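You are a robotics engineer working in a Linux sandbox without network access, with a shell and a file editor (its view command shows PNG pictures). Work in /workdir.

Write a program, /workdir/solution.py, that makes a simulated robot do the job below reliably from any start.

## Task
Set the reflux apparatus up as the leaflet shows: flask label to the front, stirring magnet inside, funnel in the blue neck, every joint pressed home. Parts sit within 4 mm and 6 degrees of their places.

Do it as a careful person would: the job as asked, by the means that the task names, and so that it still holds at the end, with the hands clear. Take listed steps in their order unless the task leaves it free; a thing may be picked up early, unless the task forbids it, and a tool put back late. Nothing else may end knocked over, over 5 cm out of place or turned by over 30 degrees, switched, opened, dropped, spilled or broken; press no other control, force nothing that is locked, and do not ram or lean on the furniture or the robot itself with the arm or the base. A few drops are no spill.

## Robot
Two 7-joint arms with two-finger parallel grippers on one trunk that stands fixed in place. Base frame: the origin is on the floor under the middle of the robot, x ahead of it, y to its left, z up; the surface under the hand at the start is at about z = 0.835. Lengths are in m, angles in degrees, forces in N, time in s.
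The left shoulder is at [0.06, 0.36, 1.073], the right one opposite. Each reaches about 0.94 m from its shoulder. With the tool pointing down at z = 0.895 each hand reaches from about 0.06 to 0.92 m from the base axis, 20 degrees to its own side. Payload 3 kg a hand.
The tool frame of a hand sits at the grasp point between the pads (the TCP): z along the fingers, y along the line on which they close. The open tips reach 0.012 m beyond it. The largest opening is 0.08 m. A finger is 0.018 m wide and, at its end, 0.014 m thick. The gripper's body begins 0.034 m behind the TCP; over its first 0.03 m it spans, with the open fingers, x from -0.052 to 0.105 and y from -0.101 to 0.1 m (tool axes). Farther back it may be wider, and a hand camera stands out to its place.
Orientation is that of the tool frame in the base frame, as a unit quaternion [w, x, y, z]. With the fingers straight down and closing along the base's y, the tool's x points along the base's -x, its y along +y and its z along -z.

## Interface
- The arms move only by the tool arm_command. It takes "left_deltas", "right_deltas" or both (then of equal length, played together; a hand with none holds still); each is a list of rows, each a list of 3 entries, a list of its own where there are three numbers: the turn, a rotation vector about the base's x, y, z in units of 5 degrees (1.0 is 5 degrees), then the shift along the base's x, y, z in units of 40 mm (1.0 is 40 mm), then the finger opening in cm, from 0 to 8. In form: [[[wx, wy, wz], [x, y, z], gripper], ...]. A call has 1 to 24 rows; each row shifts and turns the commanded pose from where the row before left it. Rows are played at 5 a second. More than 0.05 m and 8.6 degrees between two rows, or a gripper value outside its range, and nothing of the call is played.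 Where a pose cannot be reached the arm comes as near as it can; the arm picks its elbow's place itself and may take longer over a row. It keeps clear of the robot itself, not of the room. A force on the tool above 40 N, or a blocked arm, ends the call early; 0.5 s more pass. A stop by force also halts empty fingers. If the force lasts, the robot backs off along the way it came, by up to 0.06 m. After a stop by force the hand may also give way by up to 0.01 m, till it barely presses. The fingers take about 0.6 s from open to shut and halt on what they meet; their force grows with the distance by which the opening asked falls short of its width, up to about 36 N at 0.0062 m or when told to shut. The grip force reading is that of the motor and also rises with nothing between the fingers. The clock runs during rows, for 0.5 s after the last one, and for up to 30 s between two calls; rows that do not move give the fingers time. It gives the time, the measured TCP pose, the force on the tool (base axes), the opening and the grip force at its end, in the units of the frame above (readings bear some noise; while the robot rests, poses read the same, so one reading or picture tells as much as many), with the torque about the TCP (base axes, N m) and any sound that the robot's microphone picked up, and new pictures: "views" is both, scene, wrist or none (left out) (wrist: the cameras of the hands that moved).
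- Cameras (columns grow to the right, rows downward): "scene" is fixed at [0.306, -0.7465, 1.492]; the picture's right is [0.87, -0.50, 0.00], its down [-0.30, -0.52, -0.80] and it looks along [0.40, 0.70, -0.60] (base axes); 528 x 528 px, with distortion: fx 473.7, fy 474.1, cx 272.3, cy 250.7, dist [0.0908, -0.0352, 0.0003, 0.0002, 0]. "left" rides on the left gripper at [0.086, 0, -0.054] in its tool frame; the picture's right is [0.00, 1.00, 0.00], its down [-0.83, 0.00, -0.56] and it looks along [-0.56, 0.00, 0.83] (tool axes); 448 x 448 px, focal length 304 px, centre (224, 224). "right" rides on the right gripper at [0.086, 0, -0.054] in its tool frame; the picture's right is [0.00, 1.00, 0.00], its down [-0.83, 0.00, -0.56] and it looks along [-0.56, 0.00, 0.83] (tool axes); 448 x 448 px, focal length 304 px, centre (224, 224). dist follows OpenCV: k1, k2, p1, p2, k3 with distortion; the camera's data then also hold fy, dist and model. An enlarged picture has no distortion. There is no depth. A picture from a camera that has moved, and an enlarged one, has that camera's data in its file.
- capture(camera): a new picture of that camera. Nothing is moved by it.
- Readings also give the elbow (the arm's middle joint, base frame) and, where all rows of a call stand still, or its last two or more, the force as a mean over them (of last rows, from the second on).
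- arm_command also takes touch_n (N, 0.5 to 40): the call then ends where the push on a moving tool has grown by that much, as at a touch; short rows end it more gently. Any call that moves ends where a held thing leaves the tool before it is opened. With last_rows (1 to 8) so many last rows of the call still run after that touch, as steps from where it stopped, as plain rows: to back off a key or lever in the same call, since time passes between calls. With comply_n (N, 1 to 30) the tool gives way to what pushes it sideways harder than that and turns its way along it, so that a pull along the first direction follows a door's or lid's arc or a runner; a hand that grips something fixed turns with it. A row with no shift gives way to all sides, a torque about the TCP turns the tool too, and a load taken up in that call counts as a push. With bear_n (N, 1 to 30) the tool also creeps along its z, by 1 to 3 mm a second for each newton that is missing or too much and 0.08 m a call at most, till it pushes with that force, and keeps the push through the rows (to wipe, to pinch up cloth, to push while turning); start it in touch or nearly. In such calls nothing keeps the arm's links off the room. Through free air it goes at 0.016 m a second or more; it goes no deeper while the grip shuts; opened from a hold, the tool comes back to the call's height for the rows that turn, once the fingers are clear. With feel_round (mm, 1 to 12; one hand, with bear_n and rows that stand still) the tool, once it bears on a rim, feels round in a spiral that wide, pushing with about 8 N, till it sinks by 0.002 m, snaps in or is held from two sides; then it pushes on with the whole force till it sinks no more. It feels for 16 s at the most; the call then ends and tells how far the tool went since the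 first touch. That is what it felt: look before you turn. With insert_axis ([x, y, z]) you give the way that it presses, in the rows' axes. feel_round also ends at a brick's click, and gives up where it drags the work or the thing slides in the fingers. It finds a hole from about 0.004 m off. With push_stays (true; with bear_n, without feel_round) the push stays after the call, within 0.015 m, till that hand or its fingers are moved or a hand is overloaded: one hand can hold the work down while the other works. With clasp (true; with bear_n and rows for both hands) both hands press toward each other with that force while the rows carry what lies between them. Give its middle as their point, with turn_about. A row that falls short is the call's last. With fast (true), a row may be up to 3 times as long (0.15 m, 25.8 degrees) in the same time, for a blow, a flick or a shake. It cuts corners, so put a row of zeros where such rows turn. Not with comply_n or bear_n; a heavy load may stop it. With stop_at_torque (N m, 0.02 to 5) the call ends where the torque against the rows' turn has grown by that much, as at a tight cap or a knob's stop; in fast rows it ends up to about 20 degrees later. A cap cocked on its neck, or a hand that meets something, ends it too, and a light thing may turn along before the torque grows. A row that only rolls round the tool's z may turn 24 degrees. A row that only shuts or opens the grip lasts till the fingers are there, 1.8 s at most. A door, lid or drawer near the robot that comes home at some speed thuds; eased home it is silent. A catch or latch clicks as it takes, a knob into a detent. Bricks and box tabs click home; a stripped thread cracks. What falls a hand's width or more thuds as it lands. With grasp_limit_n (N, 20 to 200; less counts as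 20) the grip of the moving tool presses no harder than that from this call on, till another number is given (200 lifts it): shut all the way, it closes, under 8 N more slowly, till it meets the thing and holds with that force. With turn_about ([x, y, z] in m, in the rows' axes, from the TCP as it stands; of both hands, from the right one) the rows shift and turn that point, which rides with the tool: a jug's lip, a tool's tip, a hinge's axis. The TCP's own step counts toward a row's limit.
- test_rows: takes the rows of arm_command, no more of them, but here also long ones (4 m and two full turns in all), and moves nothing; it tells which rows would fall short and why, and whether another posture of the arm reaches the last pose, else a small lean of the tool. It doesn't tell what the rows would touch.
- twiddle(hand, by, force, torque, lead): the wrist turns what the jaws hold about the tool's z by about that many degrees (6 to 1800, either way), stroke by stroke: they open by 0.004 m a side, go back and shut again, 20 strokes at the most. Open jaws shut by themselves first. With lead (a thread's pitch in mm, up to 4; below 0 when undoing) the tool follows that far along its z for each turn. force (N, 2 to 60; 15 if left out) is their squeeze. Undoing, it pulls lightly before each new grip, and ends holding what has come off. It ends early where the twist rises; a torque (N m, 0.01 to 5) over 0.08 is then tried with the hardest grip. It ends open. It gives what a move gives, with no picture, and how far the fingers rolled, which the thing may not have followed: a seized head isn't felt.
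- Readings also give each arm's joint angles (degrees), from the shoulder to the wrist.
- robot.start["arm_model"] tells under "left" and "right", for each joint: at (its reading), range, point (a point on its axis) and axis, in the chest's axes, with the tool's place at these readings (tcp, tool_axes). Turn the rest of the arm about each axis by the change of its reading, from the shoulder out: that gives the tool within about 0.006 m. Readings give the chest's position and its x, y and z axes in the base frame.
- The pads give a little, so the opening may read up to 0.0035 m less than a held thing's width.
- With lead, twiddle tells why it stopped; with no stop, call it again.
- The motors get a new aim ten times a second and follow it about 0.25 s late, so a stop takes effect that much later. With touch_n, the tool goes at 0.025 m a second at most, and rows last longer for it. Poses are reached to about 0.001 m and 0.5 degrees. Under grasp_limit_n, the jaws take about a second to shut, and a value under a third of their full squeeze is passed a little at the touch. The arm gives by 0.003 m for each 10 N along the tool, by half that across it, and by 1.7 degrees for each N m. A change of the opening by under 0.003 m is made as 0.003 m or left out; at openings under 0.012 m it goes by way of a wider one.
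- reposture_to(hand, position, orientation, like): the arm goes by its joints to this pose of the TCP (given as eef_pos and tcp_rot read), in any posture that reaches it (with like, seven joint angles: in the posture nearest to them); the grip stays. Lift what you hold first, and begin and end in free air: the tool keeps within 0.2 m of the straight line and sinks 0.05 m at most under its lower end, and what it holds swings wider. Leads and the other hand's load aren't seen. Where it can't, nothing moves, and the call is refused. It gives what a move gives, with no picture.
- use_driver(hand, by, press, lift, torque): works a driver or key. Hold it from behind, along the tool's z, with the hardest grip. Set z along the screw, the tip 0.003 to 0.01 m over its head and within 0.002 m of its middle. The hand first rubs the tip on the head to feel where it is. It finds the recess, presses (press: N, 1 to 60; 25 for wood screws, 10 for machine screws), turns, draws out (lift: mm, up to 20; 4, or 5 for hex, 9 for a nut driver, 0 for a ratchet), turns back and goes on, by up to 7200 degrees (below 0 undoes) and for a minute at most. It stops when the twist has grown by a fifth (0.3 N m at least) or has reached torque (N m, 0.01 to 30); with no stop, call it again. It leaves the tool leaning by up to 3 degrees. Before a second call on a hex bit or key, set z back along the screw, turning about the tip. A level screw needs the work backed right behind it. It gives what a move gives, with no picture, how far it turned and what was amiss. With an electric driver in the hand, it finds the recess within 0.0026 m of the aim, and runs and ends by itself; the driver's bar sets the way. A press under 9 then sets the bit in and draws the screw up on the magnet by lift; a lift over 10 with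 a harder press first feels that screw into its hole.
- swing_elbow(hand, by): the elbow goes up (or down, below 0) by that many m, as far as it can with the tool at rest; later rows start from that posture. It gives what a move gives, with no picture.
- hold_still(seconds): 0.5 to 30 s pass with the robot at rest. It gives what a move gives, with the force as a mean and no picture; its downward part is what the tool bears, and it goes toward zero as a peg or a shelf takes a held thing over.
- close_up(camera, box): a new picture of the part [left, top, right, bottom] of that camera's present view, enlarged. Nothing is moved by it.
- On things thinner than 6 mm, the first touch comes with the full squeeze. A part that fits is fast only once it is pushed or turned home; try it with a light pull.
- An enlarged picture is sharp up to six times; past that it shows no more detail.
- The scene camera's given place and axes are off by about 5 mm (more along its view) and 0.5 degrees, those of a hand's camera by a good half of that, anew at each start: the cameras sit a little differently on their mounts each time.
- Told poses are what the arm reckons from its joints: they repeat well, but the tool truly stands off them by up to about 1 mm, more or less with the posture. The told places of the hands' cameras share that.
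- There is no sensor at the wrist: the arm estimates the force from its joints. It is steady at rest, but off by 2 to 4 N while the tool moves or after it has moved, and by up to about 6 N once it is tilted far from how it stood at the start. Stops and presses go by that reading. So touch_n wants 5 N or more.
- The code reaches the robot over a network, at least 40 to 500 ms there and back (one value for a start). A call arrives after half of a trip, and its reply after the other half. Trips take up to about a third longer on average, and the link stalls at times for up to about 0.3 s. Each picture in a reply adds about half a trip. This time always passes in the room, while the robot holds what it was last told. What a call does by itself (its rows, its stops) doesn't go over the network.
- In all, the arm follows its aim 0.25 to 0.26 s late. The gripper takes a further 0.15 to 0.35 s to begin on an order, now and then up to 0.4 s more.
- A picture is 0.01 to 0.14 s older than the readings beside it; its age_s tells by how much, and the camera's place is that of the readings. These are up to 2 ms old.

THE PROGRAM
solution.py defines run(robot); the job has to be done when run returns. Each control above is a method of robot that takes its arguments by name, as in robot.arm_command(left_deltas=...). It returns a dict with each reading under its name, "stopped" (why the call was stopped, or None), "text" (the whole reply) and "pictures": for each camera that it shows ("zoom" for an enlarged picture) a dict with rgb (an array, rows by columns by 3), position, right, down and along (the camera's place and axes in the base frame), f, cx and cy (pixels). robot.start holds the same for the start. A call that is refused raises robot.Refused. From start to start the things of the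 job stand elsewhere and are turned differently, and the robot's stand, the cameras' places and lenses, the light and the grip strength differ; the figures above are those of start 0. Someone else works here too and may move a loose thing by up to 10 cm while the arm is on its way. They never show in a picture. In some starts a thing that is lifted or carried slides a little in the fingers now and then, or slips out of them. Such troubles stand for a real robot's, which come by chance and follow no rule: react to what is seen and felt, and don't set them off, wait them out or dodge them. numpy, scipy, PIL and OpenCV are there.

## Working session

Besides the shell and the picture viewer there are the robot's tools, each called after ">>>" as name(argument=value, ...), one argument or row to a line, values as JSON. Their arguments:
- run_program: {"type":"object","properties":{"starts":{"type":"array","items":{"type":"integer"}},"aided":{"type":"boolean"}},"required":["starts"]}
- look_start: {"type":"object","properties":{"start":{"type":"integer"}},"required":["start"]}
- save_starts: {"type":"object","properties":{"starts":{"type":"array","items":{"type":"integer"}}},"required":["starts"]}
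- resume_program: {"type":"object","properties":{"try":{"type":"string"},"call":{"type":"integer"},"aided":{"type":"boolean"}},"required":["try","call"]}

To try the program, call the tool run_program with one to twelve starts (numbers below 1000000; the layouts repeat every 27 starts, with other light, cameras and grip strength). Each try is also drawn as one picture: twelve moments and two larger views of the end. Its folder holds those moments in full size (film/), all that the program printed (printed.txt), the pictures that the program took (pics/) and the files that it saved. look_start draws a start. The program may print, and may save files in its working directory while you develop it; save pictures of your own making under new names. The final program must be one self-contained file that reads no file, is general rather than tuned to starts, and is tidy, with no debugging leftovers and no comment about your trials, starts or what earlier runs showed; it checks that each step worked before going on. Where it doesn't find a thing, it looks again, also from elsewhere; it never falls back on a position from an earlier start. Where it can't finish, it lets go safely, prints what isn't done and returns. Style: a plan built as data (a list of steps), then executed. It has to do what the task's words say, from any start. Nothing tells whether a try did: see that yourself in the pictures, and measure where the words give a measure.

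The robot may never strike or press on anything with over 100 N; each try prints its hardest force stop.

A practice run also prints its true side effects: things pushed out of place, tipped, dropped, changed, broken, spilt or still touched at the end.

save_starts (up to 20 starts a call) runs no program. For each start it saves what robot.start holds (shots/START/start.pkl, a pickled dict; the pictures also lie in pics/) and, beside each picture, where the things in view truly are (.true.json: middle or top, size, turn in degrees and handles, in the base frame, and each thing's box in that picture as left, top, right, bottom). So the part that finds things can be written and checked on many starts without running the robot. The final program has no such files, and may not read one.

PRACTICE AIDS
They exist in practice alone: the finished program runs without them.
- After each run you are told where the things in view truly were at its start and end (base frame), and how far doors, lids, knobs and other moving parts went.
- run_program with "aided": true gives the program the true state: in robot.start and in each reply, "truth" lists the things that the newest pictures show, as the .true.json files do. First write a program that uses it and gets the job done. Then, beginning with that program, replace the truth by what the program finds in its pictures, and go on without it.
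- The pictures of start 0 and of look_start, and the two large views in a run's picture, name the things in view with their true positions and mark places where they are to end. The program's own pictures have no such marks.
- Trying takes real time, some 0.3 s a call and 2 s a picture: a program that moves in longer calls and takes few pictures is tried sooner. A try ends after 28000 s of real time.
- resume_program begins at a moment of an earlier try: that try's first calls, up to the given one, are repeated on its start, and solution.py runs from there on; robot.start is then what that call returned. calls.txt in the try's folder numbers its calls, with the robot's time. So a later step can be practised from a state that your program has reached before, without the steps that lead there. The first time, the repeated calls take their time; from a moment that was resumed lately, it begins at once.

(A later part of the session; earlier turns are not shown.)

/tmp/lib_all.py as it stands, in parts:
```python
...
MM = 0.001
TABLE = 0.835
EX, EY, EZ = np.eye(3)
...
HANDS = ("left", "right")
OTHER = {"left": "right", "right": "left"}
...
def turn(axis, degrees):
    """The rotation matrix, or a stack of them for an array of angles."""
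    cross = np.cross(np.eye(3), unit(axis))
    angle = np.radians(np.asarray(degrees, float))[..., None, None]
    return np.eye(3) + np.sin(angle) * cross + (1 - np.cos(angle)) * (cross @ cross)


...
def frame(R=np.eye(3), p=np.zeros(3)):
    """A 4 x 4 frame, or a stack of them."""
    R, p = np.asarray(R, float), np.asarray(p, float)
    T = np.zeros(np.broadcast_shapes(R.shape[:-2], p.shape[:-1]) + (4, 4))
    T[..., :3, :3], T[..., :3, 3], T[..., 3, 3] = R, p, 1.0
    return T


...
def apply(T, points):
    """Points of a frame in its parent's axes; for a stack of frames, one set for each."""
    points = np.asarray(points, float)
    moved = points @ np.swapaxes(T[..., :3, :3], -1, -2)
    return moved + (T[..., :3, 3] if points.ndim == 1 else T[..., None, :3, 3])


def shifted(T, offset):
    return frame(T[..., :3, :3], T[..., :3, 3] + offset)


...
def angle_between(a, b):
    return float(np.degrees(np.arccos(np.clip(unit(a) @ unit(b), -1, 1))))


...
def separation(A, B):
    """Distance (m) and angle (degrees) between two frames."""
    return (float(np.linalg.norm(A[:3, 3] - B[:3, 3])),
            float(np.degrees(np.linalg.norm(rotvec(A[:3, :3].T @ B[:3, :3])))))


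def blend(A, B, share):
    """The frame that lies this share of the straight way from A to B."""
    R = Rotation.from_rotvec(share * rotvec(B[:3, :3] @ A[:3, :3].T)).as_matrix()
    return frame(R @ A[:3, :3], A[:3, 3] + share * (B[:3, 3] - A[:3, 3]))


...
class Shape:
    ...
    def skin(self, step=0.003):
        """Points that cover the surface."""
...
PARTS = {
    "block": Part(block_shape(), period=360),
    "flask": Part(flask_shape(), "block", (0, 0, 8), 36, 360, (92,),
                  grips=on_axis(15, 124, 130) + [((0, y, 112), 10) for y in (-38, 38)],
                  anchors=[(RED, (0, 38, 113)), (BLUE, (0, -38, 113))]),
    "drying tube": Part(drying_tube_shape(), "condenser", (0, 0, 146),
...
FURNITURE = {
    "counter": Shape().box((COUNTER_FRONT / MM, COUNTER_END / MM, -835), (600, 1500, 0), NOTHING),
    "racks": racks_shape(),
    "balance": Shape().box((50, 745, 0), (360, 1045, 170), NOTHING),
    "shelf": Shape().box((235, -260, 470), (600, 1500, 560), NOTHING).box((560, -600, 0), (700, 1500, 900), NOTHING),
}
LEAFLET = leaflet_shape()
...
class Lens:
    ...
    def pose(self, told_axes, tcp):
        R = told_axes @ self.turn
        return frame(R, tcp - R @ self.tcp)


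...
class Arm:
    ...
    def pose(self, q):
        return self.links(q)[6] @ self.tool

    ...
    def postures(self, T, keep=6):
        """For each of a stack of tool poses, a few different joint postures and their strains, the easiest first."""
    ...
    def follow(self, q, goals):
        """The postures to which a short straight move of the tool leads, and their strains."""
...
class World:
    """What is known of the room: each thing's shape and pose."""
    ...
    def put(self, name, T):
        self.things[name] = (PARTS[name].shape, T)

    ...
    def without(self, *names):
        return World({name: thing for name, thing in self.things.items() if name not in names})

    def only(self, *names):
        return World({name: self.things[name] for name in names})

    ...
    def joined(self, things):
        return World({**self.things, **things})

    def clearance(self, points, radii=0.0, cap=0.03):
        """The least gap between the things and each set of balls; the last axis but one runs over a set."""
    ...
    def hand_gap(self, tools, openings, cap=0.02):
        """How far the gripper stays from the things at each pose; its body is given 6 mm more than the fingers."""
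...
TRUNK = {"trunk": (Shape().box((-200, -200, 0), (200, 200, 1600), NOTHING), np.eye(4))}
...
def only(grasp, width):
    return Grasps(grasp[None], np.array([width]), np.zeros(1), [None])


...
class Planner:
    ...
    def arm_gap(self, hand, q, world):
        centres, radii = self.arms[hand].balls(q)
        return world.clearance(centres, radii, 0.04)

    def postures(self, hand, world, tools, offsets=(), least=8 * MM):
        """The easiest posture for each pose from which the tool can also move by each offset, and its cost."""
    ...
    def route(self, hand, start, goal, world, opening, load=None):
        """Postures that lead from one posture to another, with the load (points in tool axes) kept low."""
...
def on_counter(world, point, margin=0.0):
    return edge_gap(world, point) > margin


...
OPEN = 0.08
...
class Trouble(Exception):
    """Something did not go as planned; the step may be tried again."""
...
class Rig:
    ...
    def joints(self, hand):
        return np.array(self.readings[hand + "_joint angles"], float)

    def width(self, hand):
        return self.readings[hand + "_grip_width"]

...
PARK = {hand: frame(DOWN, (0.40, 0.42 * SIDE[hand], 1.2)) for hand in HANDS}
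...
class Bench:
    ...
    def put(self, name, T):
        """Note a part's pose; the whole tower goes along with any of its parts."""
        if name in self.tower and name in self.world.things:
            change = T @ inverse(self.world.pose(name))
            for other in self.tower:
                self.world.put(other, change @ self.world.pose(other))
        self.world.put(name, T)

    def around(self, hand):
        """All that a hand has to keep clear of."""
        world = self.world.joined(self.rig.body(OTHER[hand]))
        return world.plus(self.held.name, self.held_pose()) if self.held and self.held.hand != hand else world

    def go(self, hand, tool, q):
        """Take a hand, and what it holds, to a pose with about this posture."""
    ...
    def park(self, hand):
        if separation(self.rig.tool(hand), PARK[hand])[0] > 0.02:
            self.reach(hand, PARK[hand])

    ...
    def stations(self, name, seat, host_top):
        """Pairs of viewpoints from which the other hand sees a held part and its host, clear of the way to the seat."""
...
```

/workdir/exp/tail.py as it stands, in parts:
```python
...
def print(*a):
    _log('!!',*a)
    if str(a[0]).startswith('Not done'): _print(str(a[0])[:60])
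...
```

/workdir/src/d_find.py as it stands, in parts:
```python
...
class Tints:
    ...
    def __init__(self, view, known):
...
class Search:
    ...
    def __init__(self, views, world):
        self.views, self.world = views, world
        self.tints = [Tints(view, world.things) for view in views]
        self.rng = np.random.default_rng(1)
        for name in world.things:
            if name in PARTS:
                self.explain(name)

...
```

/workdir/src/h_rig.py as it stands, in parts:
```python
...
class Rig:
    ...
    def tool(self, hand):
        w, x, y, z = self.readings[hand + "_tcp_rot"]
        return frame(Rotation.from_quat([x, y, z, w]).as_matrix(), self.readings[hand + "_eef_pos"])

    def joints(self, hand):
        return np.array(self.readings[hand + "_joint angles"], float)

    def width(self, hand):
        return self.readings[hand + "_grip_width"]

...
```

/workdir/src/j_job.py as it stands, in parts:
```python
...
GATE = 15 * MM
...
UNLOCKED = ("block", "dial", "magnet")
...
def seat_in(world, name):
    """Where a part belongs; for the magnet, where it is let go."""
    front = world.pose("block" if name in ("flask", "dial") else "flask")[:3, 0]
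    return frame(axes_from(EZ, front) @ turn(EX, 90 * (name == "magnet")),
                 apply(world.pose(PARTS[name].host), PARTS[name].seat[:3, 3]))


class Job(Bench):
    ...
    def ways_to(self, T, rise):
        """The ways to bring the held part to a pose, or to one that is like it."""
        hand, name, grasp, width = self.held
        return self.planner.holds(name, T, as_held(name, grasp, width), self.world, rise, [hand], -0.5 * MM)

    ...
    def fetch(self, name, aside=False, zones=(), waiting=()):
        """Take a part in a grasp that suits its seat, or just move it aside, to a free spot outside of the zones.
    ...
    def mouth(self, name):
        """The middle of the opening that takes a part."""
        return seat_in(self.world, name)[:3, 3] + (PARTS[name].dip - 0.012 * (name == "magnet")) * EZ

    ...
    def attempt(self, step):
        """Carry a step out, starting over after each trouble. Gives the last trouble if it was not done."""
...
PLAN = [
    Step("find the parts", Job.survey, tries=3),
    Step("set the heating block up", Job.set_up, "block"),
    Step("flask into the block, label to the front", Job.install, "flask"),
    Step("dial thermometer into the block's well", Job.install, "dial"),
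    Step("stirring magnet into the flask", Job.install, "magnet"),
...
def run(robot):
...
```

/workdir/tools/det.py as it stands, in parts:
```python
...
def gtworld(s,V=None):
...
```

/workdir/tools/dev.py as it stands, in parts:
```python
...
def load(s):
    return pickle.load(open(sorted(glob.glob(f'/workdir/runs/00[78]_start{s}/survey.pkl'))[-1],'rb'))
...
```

View /workdir/runs/034_start4/film.png

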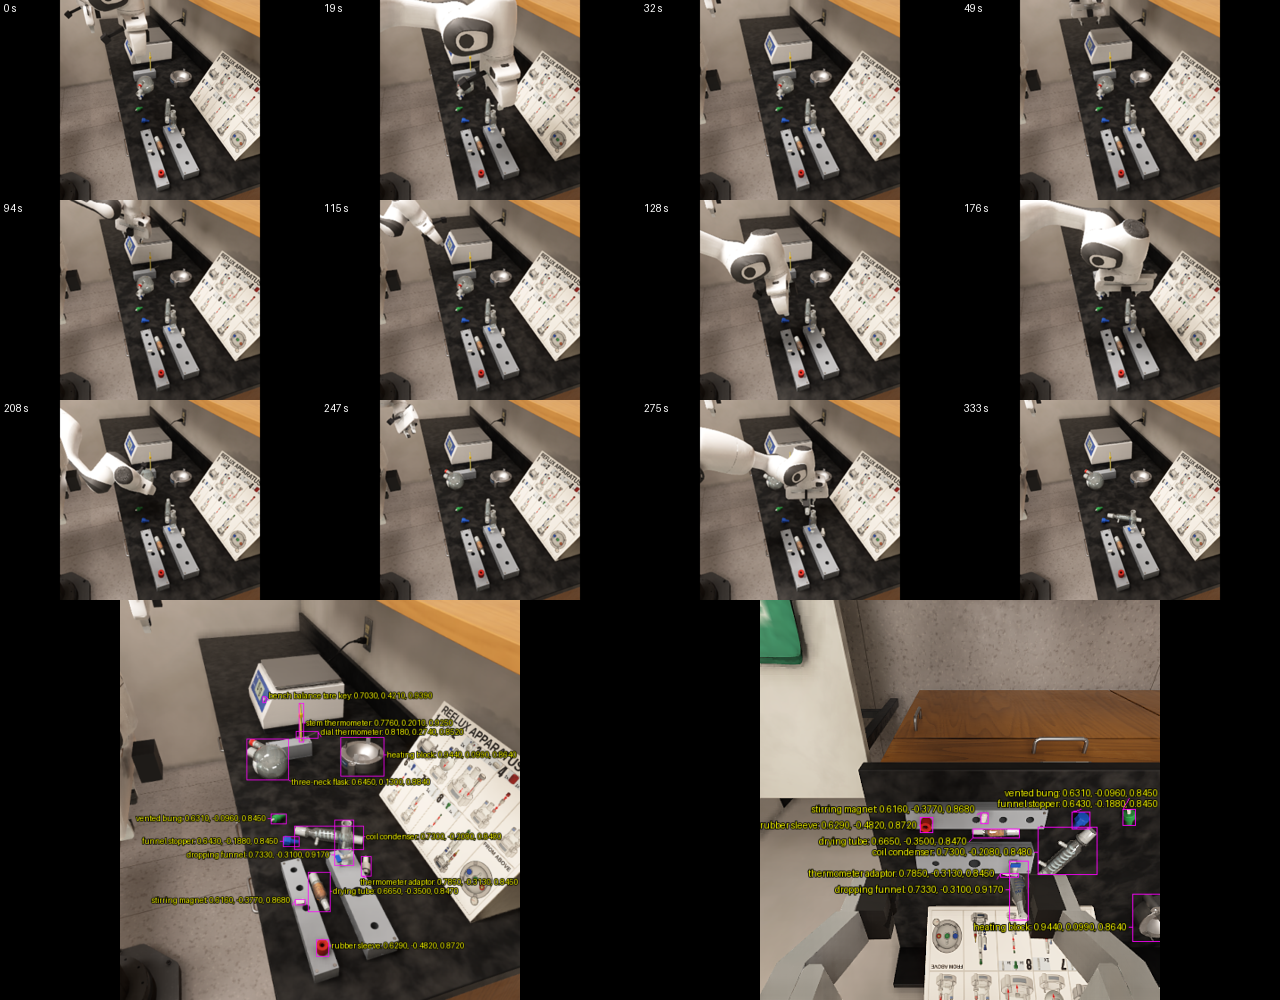

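```bash
cd /workdir && cat tools/plan.py tools/dev.py; ls shots; ls tools; ls runs/007_start0
```

```text
__name__='x'
exec(open('/workdir/tools/det.py').read())
ORDER=['flask','dial','magnet','adaptor','sleeve','thermometer','funnel','stopper','condenser','drying tube','bung']
def start_of(s): return pickle.load(open(f'/workdir/shots/{s}/start.pkl','rb'))
def sim(s,X,Y):
    W,G=gtworld(s);st=start_of(s);P=Planner({h:Arm(st,h) for h in HANDS})
    for n,T in G.items(): W.put(n,T)
    room=W.pose('racks')[:3,3]
    W.put('block',frame(turn(EZ,180),room+[X,Y,0]));out='%d (%.2f %.2f)'%(s,*W.pose('block')[:2,3])
    for n in ORDER:
        t0=time.time();part=PARTS[n];seat=W.pose(part.host)@part.seat
        if n=='magnet': seat=W.pose('flask')@frame(axes_from(EY,EZ),[0,0,.145])
        g=grasps_of(n);T=W.pose(n)
        if not part.period: T=frame(axes_from(T[:3,2],EZ),T[:3,3])
        seats=P.holds(n,seat,g,W,part.dip+.02);picks=P.holds(n,T,g,W,.06)
        pr=best_pair(picks,seats)
        def d(h): return '%s%d/%.1f'%(h.hand[0],angle_between(h.tool[:3,2],-EZ),h.cost)
        out+=' | %s '%n[:4]
        if pr: out+=d(pr[0])+'>'+d(pr[1])
        if not seats: out+='NOSEAT'
        elif not picks: out+='NOPICK'
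        elif not pr or pr[0].cost+pr[1].cost>2.5:
            c,h,pose=P.relay(n,T,picks,seats,W,{});out+=' RELAY %.1f'%c
        out+=' %.0fs'%(time.time()-t0)
        W.put(n,seat if n!='magnet' else W.pose('flask')@frame(p=[0,0,.02]))
    print(out,flush=True)
if 'X' in sys.argv:
    X,Y=map(float,sys.argv[sys.argv.index('X')+1:])
    for s in sys.argv[1:sys.argv.index('X')]: sim(int(s),X,Y)
import sys,glob,pickle,os,time
sys.path.insert(0,'/workdir/tools')
_src=''.join(open(f).read() for f in sorted(glob.glob('/workdir/src/*.py')))
open('/tmp/lib_all.py','w').write(_src)
exec(compile(_src,'/tmp/lib_all.py','exec'))
from PIL import Image
np.set_printoptions(precision=3,suppress=True,linewidth=200)
def overlay(view,items,scale=1,others=()):
    im=cv2.resize(view.rgb,None,fx=scale,fy=scale,interpolation=cv2.INTER_CUBIC)
    for shape,T in items:
        d=np.linalg.norm(T[:3,3]-view.eye)
        p,u,n,a,b=visible_edges(shape,T,view,max(5*d/view.f/scale,0.0003),others)
        for q in u: cv2.circle(im,(int((q[0]*scale-.5)*16),int((q[1]*scale-.5)*16)),12,(255,0,255),-1,cv2.LINE_AA,4)
    return im
def tile(ims,cols,out='/tmp/m.png',size=None):
    if size: ims=[cv2.resize(i,(size,int(size*i.shape[0]/i.shape[1])),interpolation=cv2.INTER_AREA) for i in ims]
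    w=max(i.shape[1] for i in ims);h=max(i.shape[0] for i in ims)
    m=np.zeros((h*((len(ims)+cols-1)//cols),w*cols,3),np.uint8)
    for k,i in enumerate(ims): m[k//cols*h:k//cols*h+i.shape[0],k%cols*w:k%cols*w+i.shape[1]]=i
    Image.fromarray(m).save(out)
def load(s):
    return pickle.load(open(sorted(glob.glob(f'/workdir/runs/00[78]_start{s}/survey.pkl'))[-1],'rb'))
def truths(D):
    T={}
    for v in D:
        for t in v.get('truth') or []: T[t['name']]=t
    return T
_MOUNT=frame(np.array([[0,1,0],[-.8267,0,-.5626],[-.5626,0,.8267]]).T,[0.086,0,-0.054])
def calview(s,v,_C={}):
    if not _C: _C.update(pickle.load(open('/workdir/tools/cal12.pkl','rb')))
    c=_C[s];k=int(v['cam']=='left'); w=View(v);w.told=frame(w.told_axes,v['position'])
    R=w.told[:3,:3]@Rotation.from_rotvec(c['rot'][k]*1e-3).as_matrix()
    P=(w.told@inverse(_MOUNT))[:3,3]-c['off'][k]+(k-.5)*c['lr']*1e-3+[0,0,0.00075]
    w.pose=frame(R,P-R@c['pc'][k]); return w
def unwrap(view,T,zr,rr,k=6):
    z=T[:3,2];mid=T[:3,3]+z*np.mean(zr)*MM;s=unit(np.cross(z,view.eye-mid))
    Z,Rr=np.meshgrid(np.arange(zr[0]*k,zr[1]*k)/k+.5/k,np.arange(-rr*k,rr*k)/k+.5/k)
    im=sample(view.rgb,view.project(T[:3,3]+Z[...,None]*MM*z+Rr[...,None]*MM*s)[0]).copy()
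    for a in range(0,zr[1],5):
        x=int((a-zr[0])*k); cv2.line(im,(x,0),(x,8 if a%10 else 14),(255,255,0),1)
        if a%10==0:
            cv2.putText(im,str(a),(x+2,24),0,0.4,(255,255,0),1)
        for r in range(-(rr//5)*5,rr,5): im[int((r+rr)*k),min(x,im.shape[1]-1)]=(255,0,255); im[int((r+rr)*k)-1,min(x,im.shape[1]-1)]=(255,0,255)
    cv2.putText(im,'%.0f'%angle_between(z,view.eye-mid),(2,im.shape[0]-4),0,0.4,(0,255,255),1)
    return im
def edge_score(shape,cases,step=0.0015):
    tot=0;n=0
    for views,T in cases:
        e=EdgeProfiles(shape,T,views,T[:3,3],0.5*MM,step,())
        tot+=np.sqrt(e.raw[:,e.BINS]*e.strength[:,e.BINS]).sum();n+=len(e.raw)
    return tot/n
def tune(make,P,cases,keys=None,rounds=3,span=(1.5,0.6,0.3),step=0.0015,**kw):
    for r in range(rounds):
        sh=make(**P)
        F=[fit_pose(sh,T,views,**kw) for views,T in cases]
        cases[:]=[(c[0],f.pose) for c,f in zip(cases,F)]
        print('q',np.array([f.quality for f in F]))
        for k in keys or P:
            ds=np.linspace(-span[r],span[r],7)
            sc=[edge_score(make(**{**P,k:P[k]+d}),cases,step) for d in ds]
            P[k]=round(float(P[k]+ds[int(np.argmax(sc))]),2)
        print(P,flush=True)
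    return P
def upright(t):
    return frame(turn(EZ,t['yaw']-90),[t['centre'][0],t['centre'][1],t['foot_top_z'][0]])
def tri(views,px):
    A=np.zeros((3,3));b=np.zeros(3)
    for v,u in zip(views,px):
        d=v.rays(np.array(u,float));M=np.eye(3)-np.outer(d,d);A+=M;b+=M@v.eye
    return np.linalg.solve(A,b)
def rectify(view,z,x0,x1,y0,y1,res=0.001):
    Y,X=np.meshgrid(np.arange(y1,y0,-res)-res/2,np.arange(x1,x0,-res)-res/2)
    u,d=view.project(np.stack([X,Y,0*X+z],-1))
    im=sample(view.rgb,u).astype(float); im[(u<0).any(-1)|(u>view.size).any(-1)|(d<0)]=np.nan
    return im
def sample(image, pixels):
    """Bilinear values of an image at a two-dimensional array of pixel coordinates."""
    pixels = (pixels - 0.5).astype(np.float32)
    return cv2.remap(image, pixels[..., 0], pixels[..., 1], cv2.INTER_LINEAR, borderMode=cv2.BORDER_REPLICATE)


def topdown(W,extra=(),k=750,label=''):
    im=np.full((int(.62*k),int(1.05*k),3),40,np.uint8);room=W.pose('racks')[:3,3]
    for sh,T,c in [(*W.things[n],None) for n in W.things if n not in('counter','shelf')]+[(*e,(255,0,255)) for e in extra]:
        P=apply(T,sh.skin(0.004 if sh.extent<.2 else .012))-room;P=P[np.argsort(P[:,2])]
        for p in P:
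            cv2.circle(im,(int((.82-p[1])*k),int((.5-p[0])*k)),1,c or (int(min(255,80+p[2]*1800)),int(max(0,220-p[2]*900)),120),-1)
    cv2.line(im,(0,int((.5-COUNTER_FRONT)*k)),(2000,int((.5-COUNTER_FRONT)*k)),(255,255,255));cv2.putText(im,label,(5,20),0,.7,(255,255,255),2)
    return im
0
1
10
11
12
13
14
15
16
17
18
19
2
3
4
5
6
7
8
9
base.py
build.py
cal.py
cal12.pkl
ck.py
dbg.py
det.py
dev.py
ed.py
exp.py
gt.py
gt0.pkl
gt1.pkl
gt10.pkl
gt11.pkl
gt2.pkl
gt3.pkl
gt4.pkl
gt5.pkl
gt6.pkl
gt7.pkl
gt8.pkl
gt9.pkl
held.py
lg.sh
mont.py
ov.py
par.sh
picks.py
plan.py
tab.py
calls.txt
film
film.png
pics
printed.txt
solution.py
survey.pkl
```

```bash
cd /workdir && cat tools/det.py | head -30; python3 - <<'E'
import json,glob,numpy as np
for s in range(20):
    T={}
    for f in glob.glob(f'shots/{s}/pics/*.true.json'):
        d=json.load(open(f));d=d if isinstance(d,list) else d.get('things',d)
        for t in d: T[t['name']]=t
    if s==0: print(T['coil condenser'])
    k=T.get('bench balance tare key');
    o=np.array(k['centre'][:2])-(0.078,0.811) if k else np.array([np.nan]*2)
    print(s,' '.join('%s(%d,%d%s)'%(n.split()[-1][:4],*np.nan_to_num((np.array(t['centre'][:2])-o)*1e3),'^' if t.get('tilt',0)<30 else '') for n,t in T.items() if 'balance' not in n and 'drawer' not in n))
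E
```

```text
exec(open('/workdir/tools/dev.py').read())
TN={'block':'heating block','flask':'three-neck flask','condenser':'coil condenser','funnel':'dropping funnel','drying tube':'drying tube','thermometer':'stem thermometer','bung':'vented bung','stopper':'funnel stopper','sleeve':'rubber sleeve','adaptor':'thermometer adaptor','dial':'dial thermometer','magnet':'stirring magnet'}
def sviews(s):
    D=load(s);V=[]
    for v in D:
        if v['tag']=='survey':
            w=calview(s,v); w.screens=[(hand_shape(80,False),w.pose@inverse(MOUNT))]; V.append(w)
    return D,V
def gtworld(s,V=None):
    W=World();p=f'/tmp/room{s}.pkl'
    if not os.path.exists(p):
        V=V or sviews(s)[1];S=Search(V,W);r=S.racks().pose
        for n,sh in FURNITURE.items(): W.things[n]=(sh,r)
        pickle.dump((r,S.leaflet().pose),open(p,'wb'))
    r,l=pickle.load(open(p,'rb'))
    for n,sh in FURNITURE.items(): W.things[n]=(sh,r)
    W.things['leaflet']=(LEAFLET,l)
    return W,pickle.load(open(f'/workdir/tools/gt{s}.pkl','rb'))
def perr(n,P,G):
    part=PARTS[n];ends=np.array(part.shape.bounds)*EZ
    e=np.linalg.norm(apply(P,ends)-apply(G,ends),axis=1).max()*1e3
    if n=='magnet': e=min(e,np.linalg.norm(apply(P,ends[::-1])-apply(G,ends),axis=1).max()*1e3)
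    r=abs(wrap(angle_about(G[:3,2],G[:3,0],P[:3,0]),part.period)) if part.period else 0
    return e,r
def detect(s,only=None):
    D,V=sviews(s);W,G=gtworld(s,V);t0=time.time();out='%d'%s
    S=Search(V,W)
    for n in PARTS:
        t1=time.time()
        if only and n not in only: W.put(n,G[n]);S.explain(n);continue
{'name': 'coil condenser', 'centre': [0.588, -0.153, 0.848], 'size': [0.03, 0.048, 0.167], 'yaw': -55.0, 'tilt': 90, 'foot_top_z': [0.83, 0.867]}
0 bloc(0,0^) magn(0,0^) ther(0,0) flas(0,0) adap(0,0) slee(0,0^) ther(0,0^) funn(0,0^) stop(0,0) cond(0,0) tube(0,0) bung(0,0)
1 bloc(167,262^) magn(1,-74^) ther(280,413) flas(110,453) adap(49,206) slee(-3,-15^) ther(151,591^) funn(99,148^) stop(158,147) cond(200,-72) tube(225,151) bung(226,70)
2 bloc(141,311^) magn(-1,25^) ther(213,684) flas(67,490) adap(165,59) slee(7,-20^) ther(151,591^) funn(107,80^) stop(-23,175) cond(58,-49^) tube(-40,69) bung(182,0)
3 bloc(120,270^) magn(4,33^) ther(151,550) flas(75,444) adap(194,-75) slee(-16,-72^) ther(150,591^) funn(112,170) stop(41,12) cond(10,242) tube(176,87) bung(50,89)
4 bloc(318,489^) magn(-9,13^) ther(192,664) flas(63,422) adap(160,77) slee(4,-91^) ther(151,591^) funn(107,80^) stop(18,202) cond(152,232) tube(40,40) bung(6,294)
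5 bloc(118,260^) magn(-11,-2^) ther(86,364) flas(60,504) adap(-3,351) slee(0,-57^) ther(151,591^) funn(-45,41) stop(-19,220) cond(157,138^) tube(-20,267) bung(190,379) leaf(364,46^)
6 bloc(-16,273^) magn(0,-99^) ther(221,406) flas(33,464) adap(165,57) slee(-2,-61^) ther(151,591^) funn(85,155^) stop(96,234) cond(232,135) tube(142,153) bung(204,1)
7 bloc(118,260^) magn(0,-99^) ther(273,414) flas(71,430) adap(0,172) slee(-4,-42^) ther(151,591^) funn(113,154) stop(157,65) cond(231,100) tube(59,-109) bung(-21,213)
8 bloc(8,279^) magn(0,-99^) ther(-20,542) flas(117,468^) adap(159,-50) slee(3,-11^) ther(150,591^) funn(113,153) stop(180,229) cond(-62,-35) tube(44,150) bung(8,153)
9 bloc(174,280^) magn(0,-99^) ther(-20,285) flas(71,455) adap(195,159) slee(-9,-41^) ther(151,591^) funn(112,152) stop(35,-52) cond(209,-116) tube(157,-48) bung(217,27)
10 bloc(0,0^) magn(0,0^) ther(0,0) flas(0,0) adap(0,0) slee(0,0^) ther(0,0^) funn(0,0) stop(0,0) cond(0,0) tube(0,0) bung(0,0)
11 bloc(19,234^) magn(0,-99^) ther(-39,429) flas(96,465^) adap(73,345) slee(-5,-18^) ther(151,591^) funn(107,80^) stop(52,64) cond(197,290) tube(198,-69) bung(201,-20)
12 bloc(186,233^) magn(0,-99^) ther(276,395) flas(17,404) adap(32,297) slee(-11,-51^) ther(151,591^) funn(54,-35) stop(208,-113) cond(-24,199) tube(196,108) bung(126,376)
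13 bloc(262,403^) magn(0,-99^) ther(143,667) flas(45,516) adap(186,151) slee(13,-36^) ther(151,591^) funn(125,151) stop(-38,262) cond(-46,146) tube(181,-101) bung(189,-10)
14 bloc(182,319^) magn(0,-99^) ther(163,544) flas(66,486) adap(-47,-113) slee(48,-43) ther(151,591^) funn(148,195) stop(6,230) cond(-61,140) tube(56,16) bung(79,191)
15 bloc(36,263^) magn(0,-99^) ther(207,178) flas(18,469^) adap(171,84) slee(-2,-53^) ther(151,591^) funn(107,80^) stop(300,-96) cond(187,360) tube(40,47) bung(196,-32) leaf(352,171^)
16 bloc(162,272^) magn(11,-117^) ther(-23,570) flas(89,489^) adap(46,355) slee(-11,-72^) ther(151,591^) funn(112,-24^) stop(35,2) cond(-36,210) tube(178,152) bung(-10,361)
17 bloc(0,0^) magn(0,0^) ther(0,0) flas(0,0) adap(0,0) slee(0,0^) ther(0,0^) funn(0,0^) stop(0,0) cond(0,0) tube(0,0) bung(0,0)
18 bloc(1,246^) magn(0,-99^) ther(42,673) flas(16,452^) adap(219,30) slee(-9,-53^) ther(150,591^) funn(107,80^) stop(131,155) cond(216,238) tube(145,244) bung(208,96)
19 bloc(0,0^) magn(0,0^) ther(0,0) flas(0,0) adap(0,0) slee(0,0^) ther(0,0^) funn(0,0^) stop(0,0) cond(0,0) tube(0,0) bung(0,0) leaf(0,0^)
```

```bash
cd /workdir && cat > tools/dry.py <<'E'
# dry.py [-q] CASE... : kinematic dry run. CASE = gN (ground truth 0-11), rN (random), or runs/…/ck.pkl
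__name__='x'
exec(open('/workdir/tools/det.py').read())
import traceback
FAST='-f' in sys.argv
def hd(h): return '%s%.0f/%.1f%s'%(h.hand[0],angle_between(h.tool[:3,2],-EZ),h.cost,'S' if h.key and h.key[0] else '')
class _R:
    class Refused(Exception): pass
    start=pickle.load(open('/workdir/shots/0/start.pkl','rb'))
OUT=[]
def say(*a): OUT.append(' '.join(map(str,a)))
class FakeRig(Rig):
    fake=0.02
    def setq(self,hand,q):
        T=self.arms[hand].pose(q);self.readings[hand+'_joint angles']=q;self.readings[hand+'_eef_pos']=T[:3,3];self.readings[hand+'_tcp_rot']=np.roll(Rotation.from_matrix(T[:3,:3]).as_quat(),1)
    def move(self,hand,goal,step=.02,rest=0,gently=0,**k):
        a=self.aim[hand];d,an=separation(a,goal);q=self.joints(hand);bad=False
        for s in np.linspace(0,1,2+int(d/.04+an/15))[1:]:
            q,st=self.arms[hand].follow(q,blend(a,goal,s));bad|=not np.isfinite(st)
        if bad: say('!limit')
        self.setq(hand,q);self.aim[hand]=goal;return {'stopped':None}
    def grip(self,hand,opening,**k):
        self.jaws[hand]=float(np.clip(opening,0,OPEN));self.readings[hand+'_grip_width']=self.fake if k else self.jaws[hand];return self.width(hand)
    def travel(self,hand,path,goal): self.setq(hand,path[-1]);self.aim[hand]=self.tool(hand)
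    def look(self,*a,**k): return None
class Dry(Job):
    def confirm(self,*a,**k): return []
    def fit_held(self,v): return 1
    def find_lost(self): self.lost=set()
    def observe(self,name,stations,mouth):
        for tool,q in stations: self.go(OTHER[self.held.hand],tool,q)
        self.seen=True;return True
    def line_up(self,name):
        if FAST: 
            ways=self.ways_to(seat_in(self.world,name),PARTS[name].dip+GATE)
            if ways: self.go(self.held.hand,shifted(ways[0].tool,ways[0].rise*EZ),ways[0].q);say('>'+hd(ways[0]));return ways[0]
        self.seen=False;h=super().line_up(name);say('>'+hd(h)+('' if self.seen else ' !BLIND'));return h
    def take(self,name,hold): self.rig.fake=hold.width-2*MM;say('take',name[:4],hd(hold));super().take(name,hold)
    def put_down(self,*a): say('put');super().put_down(*a)
    def nudge(self,name,s): say('nudge',name[:4],'%.1f'%s.worth,'%.0fmm%.0fd'%tuple(np.multiply(separation(s.tools[0],s.tools[-1]),(1e3,1))));super().nudge(name,s)
    def drag(self,name,s):
        self.rig.fake=.02
        if s: say('drag%s%.0f'%(s.hand[0],angle_between(s.tools[0][:3,2],-EZ)),'%.0fmm%.0fd'%tuple(np.multiply(separation(s.tools[0],s.tools[-1]),(1e3,1))))
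        super().drag(name,s)
    def insert(self,hold): self.rig.move(hold.hand,hold.tool);self.rig.snaps+=self.held.name not in UNLOCKED;return np.zeros(3)
def _ti(self,*a): Exception.__init__(self,*a);say('!'+type(self).__name__,str(self)[:44])
Trouble.__init__=_ti
def random_world(seed):
    rng=np.random.default_rng(seed);room=np.array([.625+rng.choice([-.05,0,0,.05]),-.29-rng.choice([0,0,.05,.1,.15,.2]),TABLE])
    W=World({n:(sh,frame(p=room)) for n,sh in FURNITURE.items()})
    W.things['leaflet']=(LEAFLET,frame(turn(EZ,rng.uniform(-7,7)),room+(rng.uniform(.34,.41),rng.uniform(.04,.18),0)))
    small=(-.06,.24,-.12,.38)
    box={'block':(-.016,.32,.23,.49),'flask':(.015,.12,.4,.52),'dial':(-.04,.28,.2,.69),'funnel':(-.05,.15,-.04,.2),'condenser':(-.06,.23,-.12,.36)}
    W.put('thermometer',frame(p=room+(.151,.591,.003)))
    for n in ('block','flask','sleeve','magnet','funnel','condenser','dial','drying tube','adaptor','stopper','bung'):
        P=PARTS[n];x0,x1,y0,y1=box.get(n,small);stand=rng.random()
        if n in('stopper','bung','adaptor') and rng.random()<.15: x1=.3
        for _ in range(999):
            R=turn(EZ,rng.uniform(0,360));xy=np.array([rng.uniform(x0,x1),rng.uniform(y0,y1)]);z=0
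            if n=='block' and rng.random()<.7: xy=np.array([rng.uniform(0,.19),rng.uniform(.23,.32)])
            if n=='block' or (n=='flask' and stand<.3): pass
            elif n=='sleeve' and stand<.9: xy=np.array([rng.uniform(-.013,.013),rng.uniform(-.09,-.01)]);z=.028
            elif n=='magnet':
                R=R@turn(EY,90);xy=np.array([0,-.099]) if stand<.65 else np.array([rng.uniform(-.011,.011),rng.uniform(-.12,.035)]);z=.028
                if stand<.65: R=turn(EY,90)
            elif n=='funnel' and stand<.4: W.put(n,frame(turn(EZ,180),room+(.11,.08,.0125)));break
            elif n=='condenser' and stand<.12: pass
            else: R=R@turn(EY,P.lying[0])@turn(EZ,rng.uniform(0,360) if n=='flask' else rng.choice([90,-90])+180*(n=='x'))
            T=frame(R,room+(*xy,0)-(R@(P.shape.middle*EZ))*(1,1,0));sk=apply(T,P.shape.skin(.004));T=shifted(T,(TABLE+z-sk[:,2].min())*EZ);sk=apply(T,P.shape.skin(.004))
            if W.without('counter',*['racks']*(z>0)).clearance(sk)>.001 and on_counter(W,apply(T,P.shape.middle),.02): W.put(n,T);break
        else: return random_world(seed+10000)
    return W
def case(c):
    j=Dry(_R());j.rig.__class__=FakeRig;k=1
    for h in HANDS:
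        q,s=j.rig.arms[h].postures(PARK[h][None],1);j.rig.setq(h,q[0,0]);j.rig.aim[h]=PARK[h]
    if c[0]=='g':
        W,G=gtworld(int(c[1:]))
        for n,T in G.items(): W.put(n,T)
    elif c[0]=='r' and c[1].isdigit(): W=random_world(int(c[1:]))
    else:
        d=pickle.load(open(glob.glob('/workdir/runs/'+c)[0],'rb'));k=d['k'];j.tower=d['tower'];j.rig.snaps=sum(n not in UNLOCKED for n in j.tower)
        W=World({n:(PARTS[n].shape if n in PARTS else FURNITURE.get(n,LEAFLET),T) for n,T in d['poses'].items()})
    j.world=W;return j,k
def dry(c):
    j,k=case(c);del OUT[:];t0=time.time();res='OK'
    for step in PLAN[k:]:
        say('|');last=len(OUT)
        pickle.dump(dict(k=PLAN.index(step),tower=j.tower,poses={n:T for n,(s,T) in j.world.things.items()}),open('/workdir/runs/dry/%s_%d.pkl'%(c.replace('/','_'),PLAN.index(step)),'wb'))
        try: tr=j.attempt(step._replace(tries=min(step.tries,3)))
        except Exception: tr=True;say(traceback.format_exc()[-900:])
        if tr: res='FAIL at %s'%step.part;break
        if len(OUT)==last+2 and not any('!' in o for o in OUT[last:]): OUT[last:]=[OUT[last][5:]+OUT[last+1]]
    print(c,res,'%.0fs'%(time.time()-t0),' '.join(OUT),flush=True)
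os.makedirs('/workdir/runs/dry',exist_ok=True)
if sys.argv[0].endswith('dry.py'):
    for c in sys.argv[1:]:
        if c[0]!='-': dry(c)
E
export OMP_NUM_THREADS=1; (timeout 560 python3 -W ignore tools/dry.py g0 g1 g2 g3 > /tmp/d1.txt 2>&1 &) ; timeout 560 python3 -W ignore tools/dry.py r0 r1 r2 r3 > /tmp/d2.txt 2>&1; sleep 5; cat /tmp/d1.txt /tmp/d2.txt
```

```text
g0 OK 131s | take adap l30/0.9 put take bung l33/0.3 put dragr0 134mm14d | flas l54/0.2>l45/0.1 | dial l2/0.8>l90/0.0 | magn r0/1.1>r0/0.1 | adap l30/0.5>l60/0.3 | slee r3/0.3>r0/0.1 | ther l16/0.0>l15/0.0 | funn l60/0.1>l60/0.0 | stop r13/0.3>r60/0.3 | take cond l15/0.4 put take cond r30/0.3 >r60/0.0 | take dryi r0/1.0S put take dryi r0/0.2 >r90/0.0 | bung l15/0.3>l75/0.2 |
g1 OK 123s | take adap r15/0.3 put dragl0 82mm42d dragl0 95mm35d | flas r36/0.5>r60/0.0 | take dial l28/1.3S put take dial l13/0.3 >l105/0.0 | take magn r0/1.1 !NoWay the left hand finds no free way take magn r0/1.1 >r0/0.2 | adap r0/0.3>r90/0.2 | slee r1/0.2>r0/0.1 | ther l14/0.0>l15/0.0 | funn r0/0.1>r0/0.0 | take stop r0/0.6S put take stop r0/0.5 >r90/0.1 | nudge cond 2.0 30mm0d take cond r17/0.4 >r75/0.0 | dryi r15/0.4>r75/0.0 | take bung r2/0.2 !NoWay the left hand finds no free way >r75/0.2 |
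g2 OK 195s | 1 167mm140ddragl0 46mm32d | flas r63/0.2>r30/0.0 | take ther l89/0.5 put take dial l15/1.7S put take dial l2/0.3 >l90/0.0 | take cond r75/0.7 put take magn r1/1.1 >r0/0.0 | take funn r75/0.8 put take adap r2/0.8 >r90/0.2 | slee r4/0.3>r0/0.1 | ther l2/0.9>l90/0.0 | funn l30/0.2>l60/0.0 | take stop r3/0.2 !NoWay the left hand finds no free way !NoWay the left hand finds no free way !NoWay the left hand finds no free way >r75/0.1 | take cond r15/0.5 put take cond l45/0.2 >l45/0.0 | nudge dryi 2.0 80mm0d take dryi r0/0.3 >r90/0.0 | nudge bung 2.0 0mm30d take bung r12/0.6 >r90/0.2 |
g3 FAIL at dial 69s | take funn r4/1.1 put take cond l18/0.9 put dragr1 115mm1d | flas r34/0.2>r60/0.0 | take ther l89/0.5 put !Trouble the fingers cannot get at the dial !Trouble the fingers cannot get at the dial !Trouble the fingers cannot get at the dial
r0 OK 180s | nudge stop 2.0 29mm30d take stop l2/0.5 put dragr0 84mm103d | flas r0/0.1>r0/0.0 | take dial l18/0.7S put take dial l2/0.9 >l90/0.0 | magn r0/1.0>r0/0.0 | adap r15/0.3>r75/0.2 | slee r0/0.3>r0/0.1 | ther l15/0.0>l15/0.0 | funn r0/0.1>r0/0.0 | stop l0/0.4>l90/0.1 | take cond l0/0.2 put take cond r30/0.2 >r60/0.1 | dryi r0/0.3>r90/0.0 | nudge bung 2.0 30mm0d take bung r2/0.6 !NoWay the left hand finds no free way !NoWay the left hand finds no free way !NoWay the left hand finds no free way !NoWay the left hand finds no free way !NoWay the left hand finds no free way !NoWay the left hand finds no free way >r75/0.4 !BLIND |
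r1 OK 162s | nudge stop 2.0 10mm60d take stop r2/0.4 put take bung r17/0.3 put dragl0 44mm28d | flas l13/0.9>l90/0.0 | dial l47/0.3>l45/0.0 | take slee r0/0.4 put take magn r0/1.0 >r0/0.0 | adap r15/0.3>r75/0.2 | slee r0/0.0>r0/0.2 | ther l15/0.0>l15/0.0 | take funn r15/1.4 !NoWay the left hand finds no free way !NoWay the left hand finds no free way !NoWay the left hand finds no free way !NoWay the left hand finds no free way !NoWay the left hand finds no free way !NoWay the left hand finds no free way >r90/0.0 !BLIND | stop l0/0.4>l90/0.1 | take cond r15/0.9 put take cond r0/0.7 >r90/0.4 | dryi r0/0.4>r90/0.0 | bung r15/0.3>r75/0.2 |
r2 FAIL at block 162s | nudge funn 2.0 10mm45d take funn r15/1.2 put !Trouble the fingers cannot get at the stopper !Trouble the fingers cannot get at the stopper !Trouble the fingers cannot get at the stopper
```

```bash
cd /workdir && cat /tmp/d2.txt | tail -1 | cut -c1-300; cat > /tmp/t.py <<'E'
exec(open('/workdir/tools/dry.py').read())
for c in ('dry/r0_12.pkl','dry/r1_8.pkl','dry/g2_9.pkl'):
    j,k=case(c);name=PLAN[k].part;j.fetch(name);hand=j.held.hand
    rise=PARTS[name].dip+GATE;hold=j.ways_to(seat_in(j.world,name),rise)[0];j.park(OTHER[hand]);j.go(hand,shifted(hold.tool,rise*EZ),hold.q)
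    o=OTHER[hand];arm=j.rig.arms[o];W=j.around(o).joined(TRUNK)
    print(c,name,hd(hold),'block',j.world.pose('block')[:3,3],'park q',j.rig.joints(o))
    for n in W.things:
        g=W.only(n).hand_gap(j.rig.tool(o)[None],.08)[0],j.planner.arm_gap(o,j.rig.joints(o),W.only(n))
        if min(g)<.019: print('  park near',n,g)
    for st in j.stations(name,seat_in(j.world,name),j.mouth(name)):
        q0=j.rig.joints(o);r=[]
        for tool,q in st:
            t0=time.time();p=j.planner.route(o,q0,q,W,.08);r.append((p is not None,tool[:3,3].round(2),q.round(),round(time.time()-t0,1)))
        print(r)
E
OMP_NUM_THREADS=1 python3 -W ignore /tmp/t.py
```

```text
r2 FAIL at block 162s | nudge funn 2.0 10mm45d take funn r15/1.2 put !Trouble the fingers cannot get at the stopper !Trouble the fingers cannot get at the stopper !Trouble the fingers cannot get at the stopper
dry/r0_12.pkl bung r75/0.4 block [ 0.705 -0.05   0.835] park q [  4.324 -39.632 -10.414 135.538  -6.663  83.658  -3.   ]
[(True, array([0.73, 0.17, 1.19]), array([ 16.,  54., -33.,  63., 125., 133.,  32.]), 0.0), (False, array([ 0.58, -0.12,  1.18]), array([   4.,   88.,   86.,   95.,  148.,  126., -108.]), 3.5)]
[(False, array([ 0.58, -0.12,  1.18]), array([   4.,   88.,   86.,   95.,  148.,  126., -108.]), 3.5), (True, array([0.73, 0.17, 1.19]), array([ 16.,  54., -33.,  63., 125., 133.,  32.]), 0.0)]
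[(False, array([ 0.58, -0.12,  1.18]), array([   4.,   88.,   86.,   95.,  148.,  126., -108.]), 4.2), (True, array([0.72, 0.17, 1.22]), array([ -64.,   59.,   95.,  110.,   34.,   25., -188.]), 1.3)]
[(False, array([0.72, 0.17, 1.22]), array([ -64.,   59.,   95.,  110.,   34.,   25., -188.]), 0.7), (False, array([ 0.58, -0.12,  1.18]), array([   4.,   88.,   86.,   95.,  148.,  126., -108.]), 2.9)]
[(True, array([0.73, 0.17, 1.19]), array([ -5.,  24.,   5., 100., 109.,  92., 102.]), 0.0), (False, array([ 0.58, -0.12,  1.18]), array([   4.,   88.,   86.,   95.,  148.,  126., -108.]), 3.1)]
[(False, array([ 0.58, -0.12,  1.18]), array([   4.,   88.,   86.,   95.,  148.,  126., -108.]), 3.3), (True, array([0.73, 0.17, 1.19]), array([ -5.,  24.,   5., 100., 109.,  92., 102.]), 0.0)]
dry/r1_8.pkl funnel r90/0.0 block [ 0.635 -0.11   0.835] park q [  4.324 -39.632 -10.414 135.538  -6.663  83.658  -3.   ]
[(False, array([0.43, 0.01, 0.98]), array([  69.,   18.,   -5.,  149., -123.,  100.,   37.]), 0.0), (False, array([ 0.53, -0.18,  0.96]), array([  52.,   80.,   30.,   53., -136.,  135.,  -68.]), 3.9)]
[(False, array([ 0.53, -0.18,  0.96]), array([  52.,   80.,   30.,   53., -136.,  135.,  -68.]), 4.4), (False, array([0.43, 0.01, 0.98]), array([  69.,   18.,   -5.,  149., -123.,  100.,   37.]), 0.0)]
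[(True, array([0.52, 0.12, 0.97]), array([ -8.,  29.,  16., 144., 126., 109.,   2.]), 0.1), (True, array([0.77, 0.1 , 1.04]), array([  -1.,   50.,   14.,   60.,   50.,   87., -163.]), 0.1)]
[(True, array([0.77, 0.1 , 1.04]), array([  -1.,   50.,   14.,   60.,   50.,   87., -163.]), 0.1), (True, array([0.52, 0.12, 0.97]), array([ -8.,  29.,  16., 144., 126., 109.,   2.]), 0.1)]
[(False, array([0.43, 0.01, 0.98]), array([  69.,   18.,   -5.,  149., -123.,  100.,   37.]), 0.0), (True, array([0.72, 0.13, 1.04]), array([ -13.,   31.,   24.,   95.,   57.,   65., -168.]), 0.4)]
[(True, array([0.72, 0.13, 1.04]), array([ -13.,   31.,   24.,   95.,   57.,   65., -168.]), 0.4), (False, array([0.43, 0.01, 0.98]), array([  69.,   18.,   -5.,  149., -123.,  100.,   37.]), 0.0)]
dry/g2_9.pkl stopper r75/0.1 block [ 0.656 -0.099  0.835] park q [  4.324 -39.632 -10.414 135.538  -6.663  83.658  -3.   ]
[(True, array([0.68, 0.15, 1.15]), array([  4.,  32.,  -2.,  73.,  57., 104., -63.]), 0.1), (True, array([ 0.51, -0.1 ,  1.07]), array([ -5.,  85.,  74., 118., 152., 131., -93.]), 0.2)]
[(True, array([0.7 , 0.15, 1.12]), array([-16.,  53.,  28.,  60.,  55., 112., -18.]), 0.0), (True, array([ 0.51, -0.1 ,  1.07]), array([ -5.,  85.,  74., 118., 152., 131., -93.]), 0.2)]
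[(True, array([0.68, 0.15, 1.15]), array([  4.,  32.,  -2.,  73.,  57., 104., -63.]), 0.1), (False, array([ 0.5 , -0.22,  1.08]), array([  66.,   68.,    7.,   52., -113.,  126.,  -73.]), 3.5)]
[(True, array([0.68, 0.15, 1.15]), array([  4.,  32.,  -2.,  73.,  57., 104., -63.]), 0.1), (True, array([0.77, 0.11, 1.17]), array([ -33.,   62.,   74.,   67.,   15.,   70., -188.]), 0.0)]
[(True, array([ 0.51, -0.1 ,  1.07]), array([ -5.,  85.,  74., 118., 152., 131., -93.]), 0.3), (True, array([0.68, 0.15, 1.15]), array([  4.,  32.,  -2.,  73.,  57., 104., -63.]), 0.2)]
[(True, array([ 0.51, -0.1 ,  1.07]), array([ -5.,  85.,  74., 118., 152., 131., -93.]), 0.5), (True, array([0.7 , 0.15, 1.12]), array([-16.,  53.,  28.,  60.,  55., 112., -18.]), 0.1)]
```

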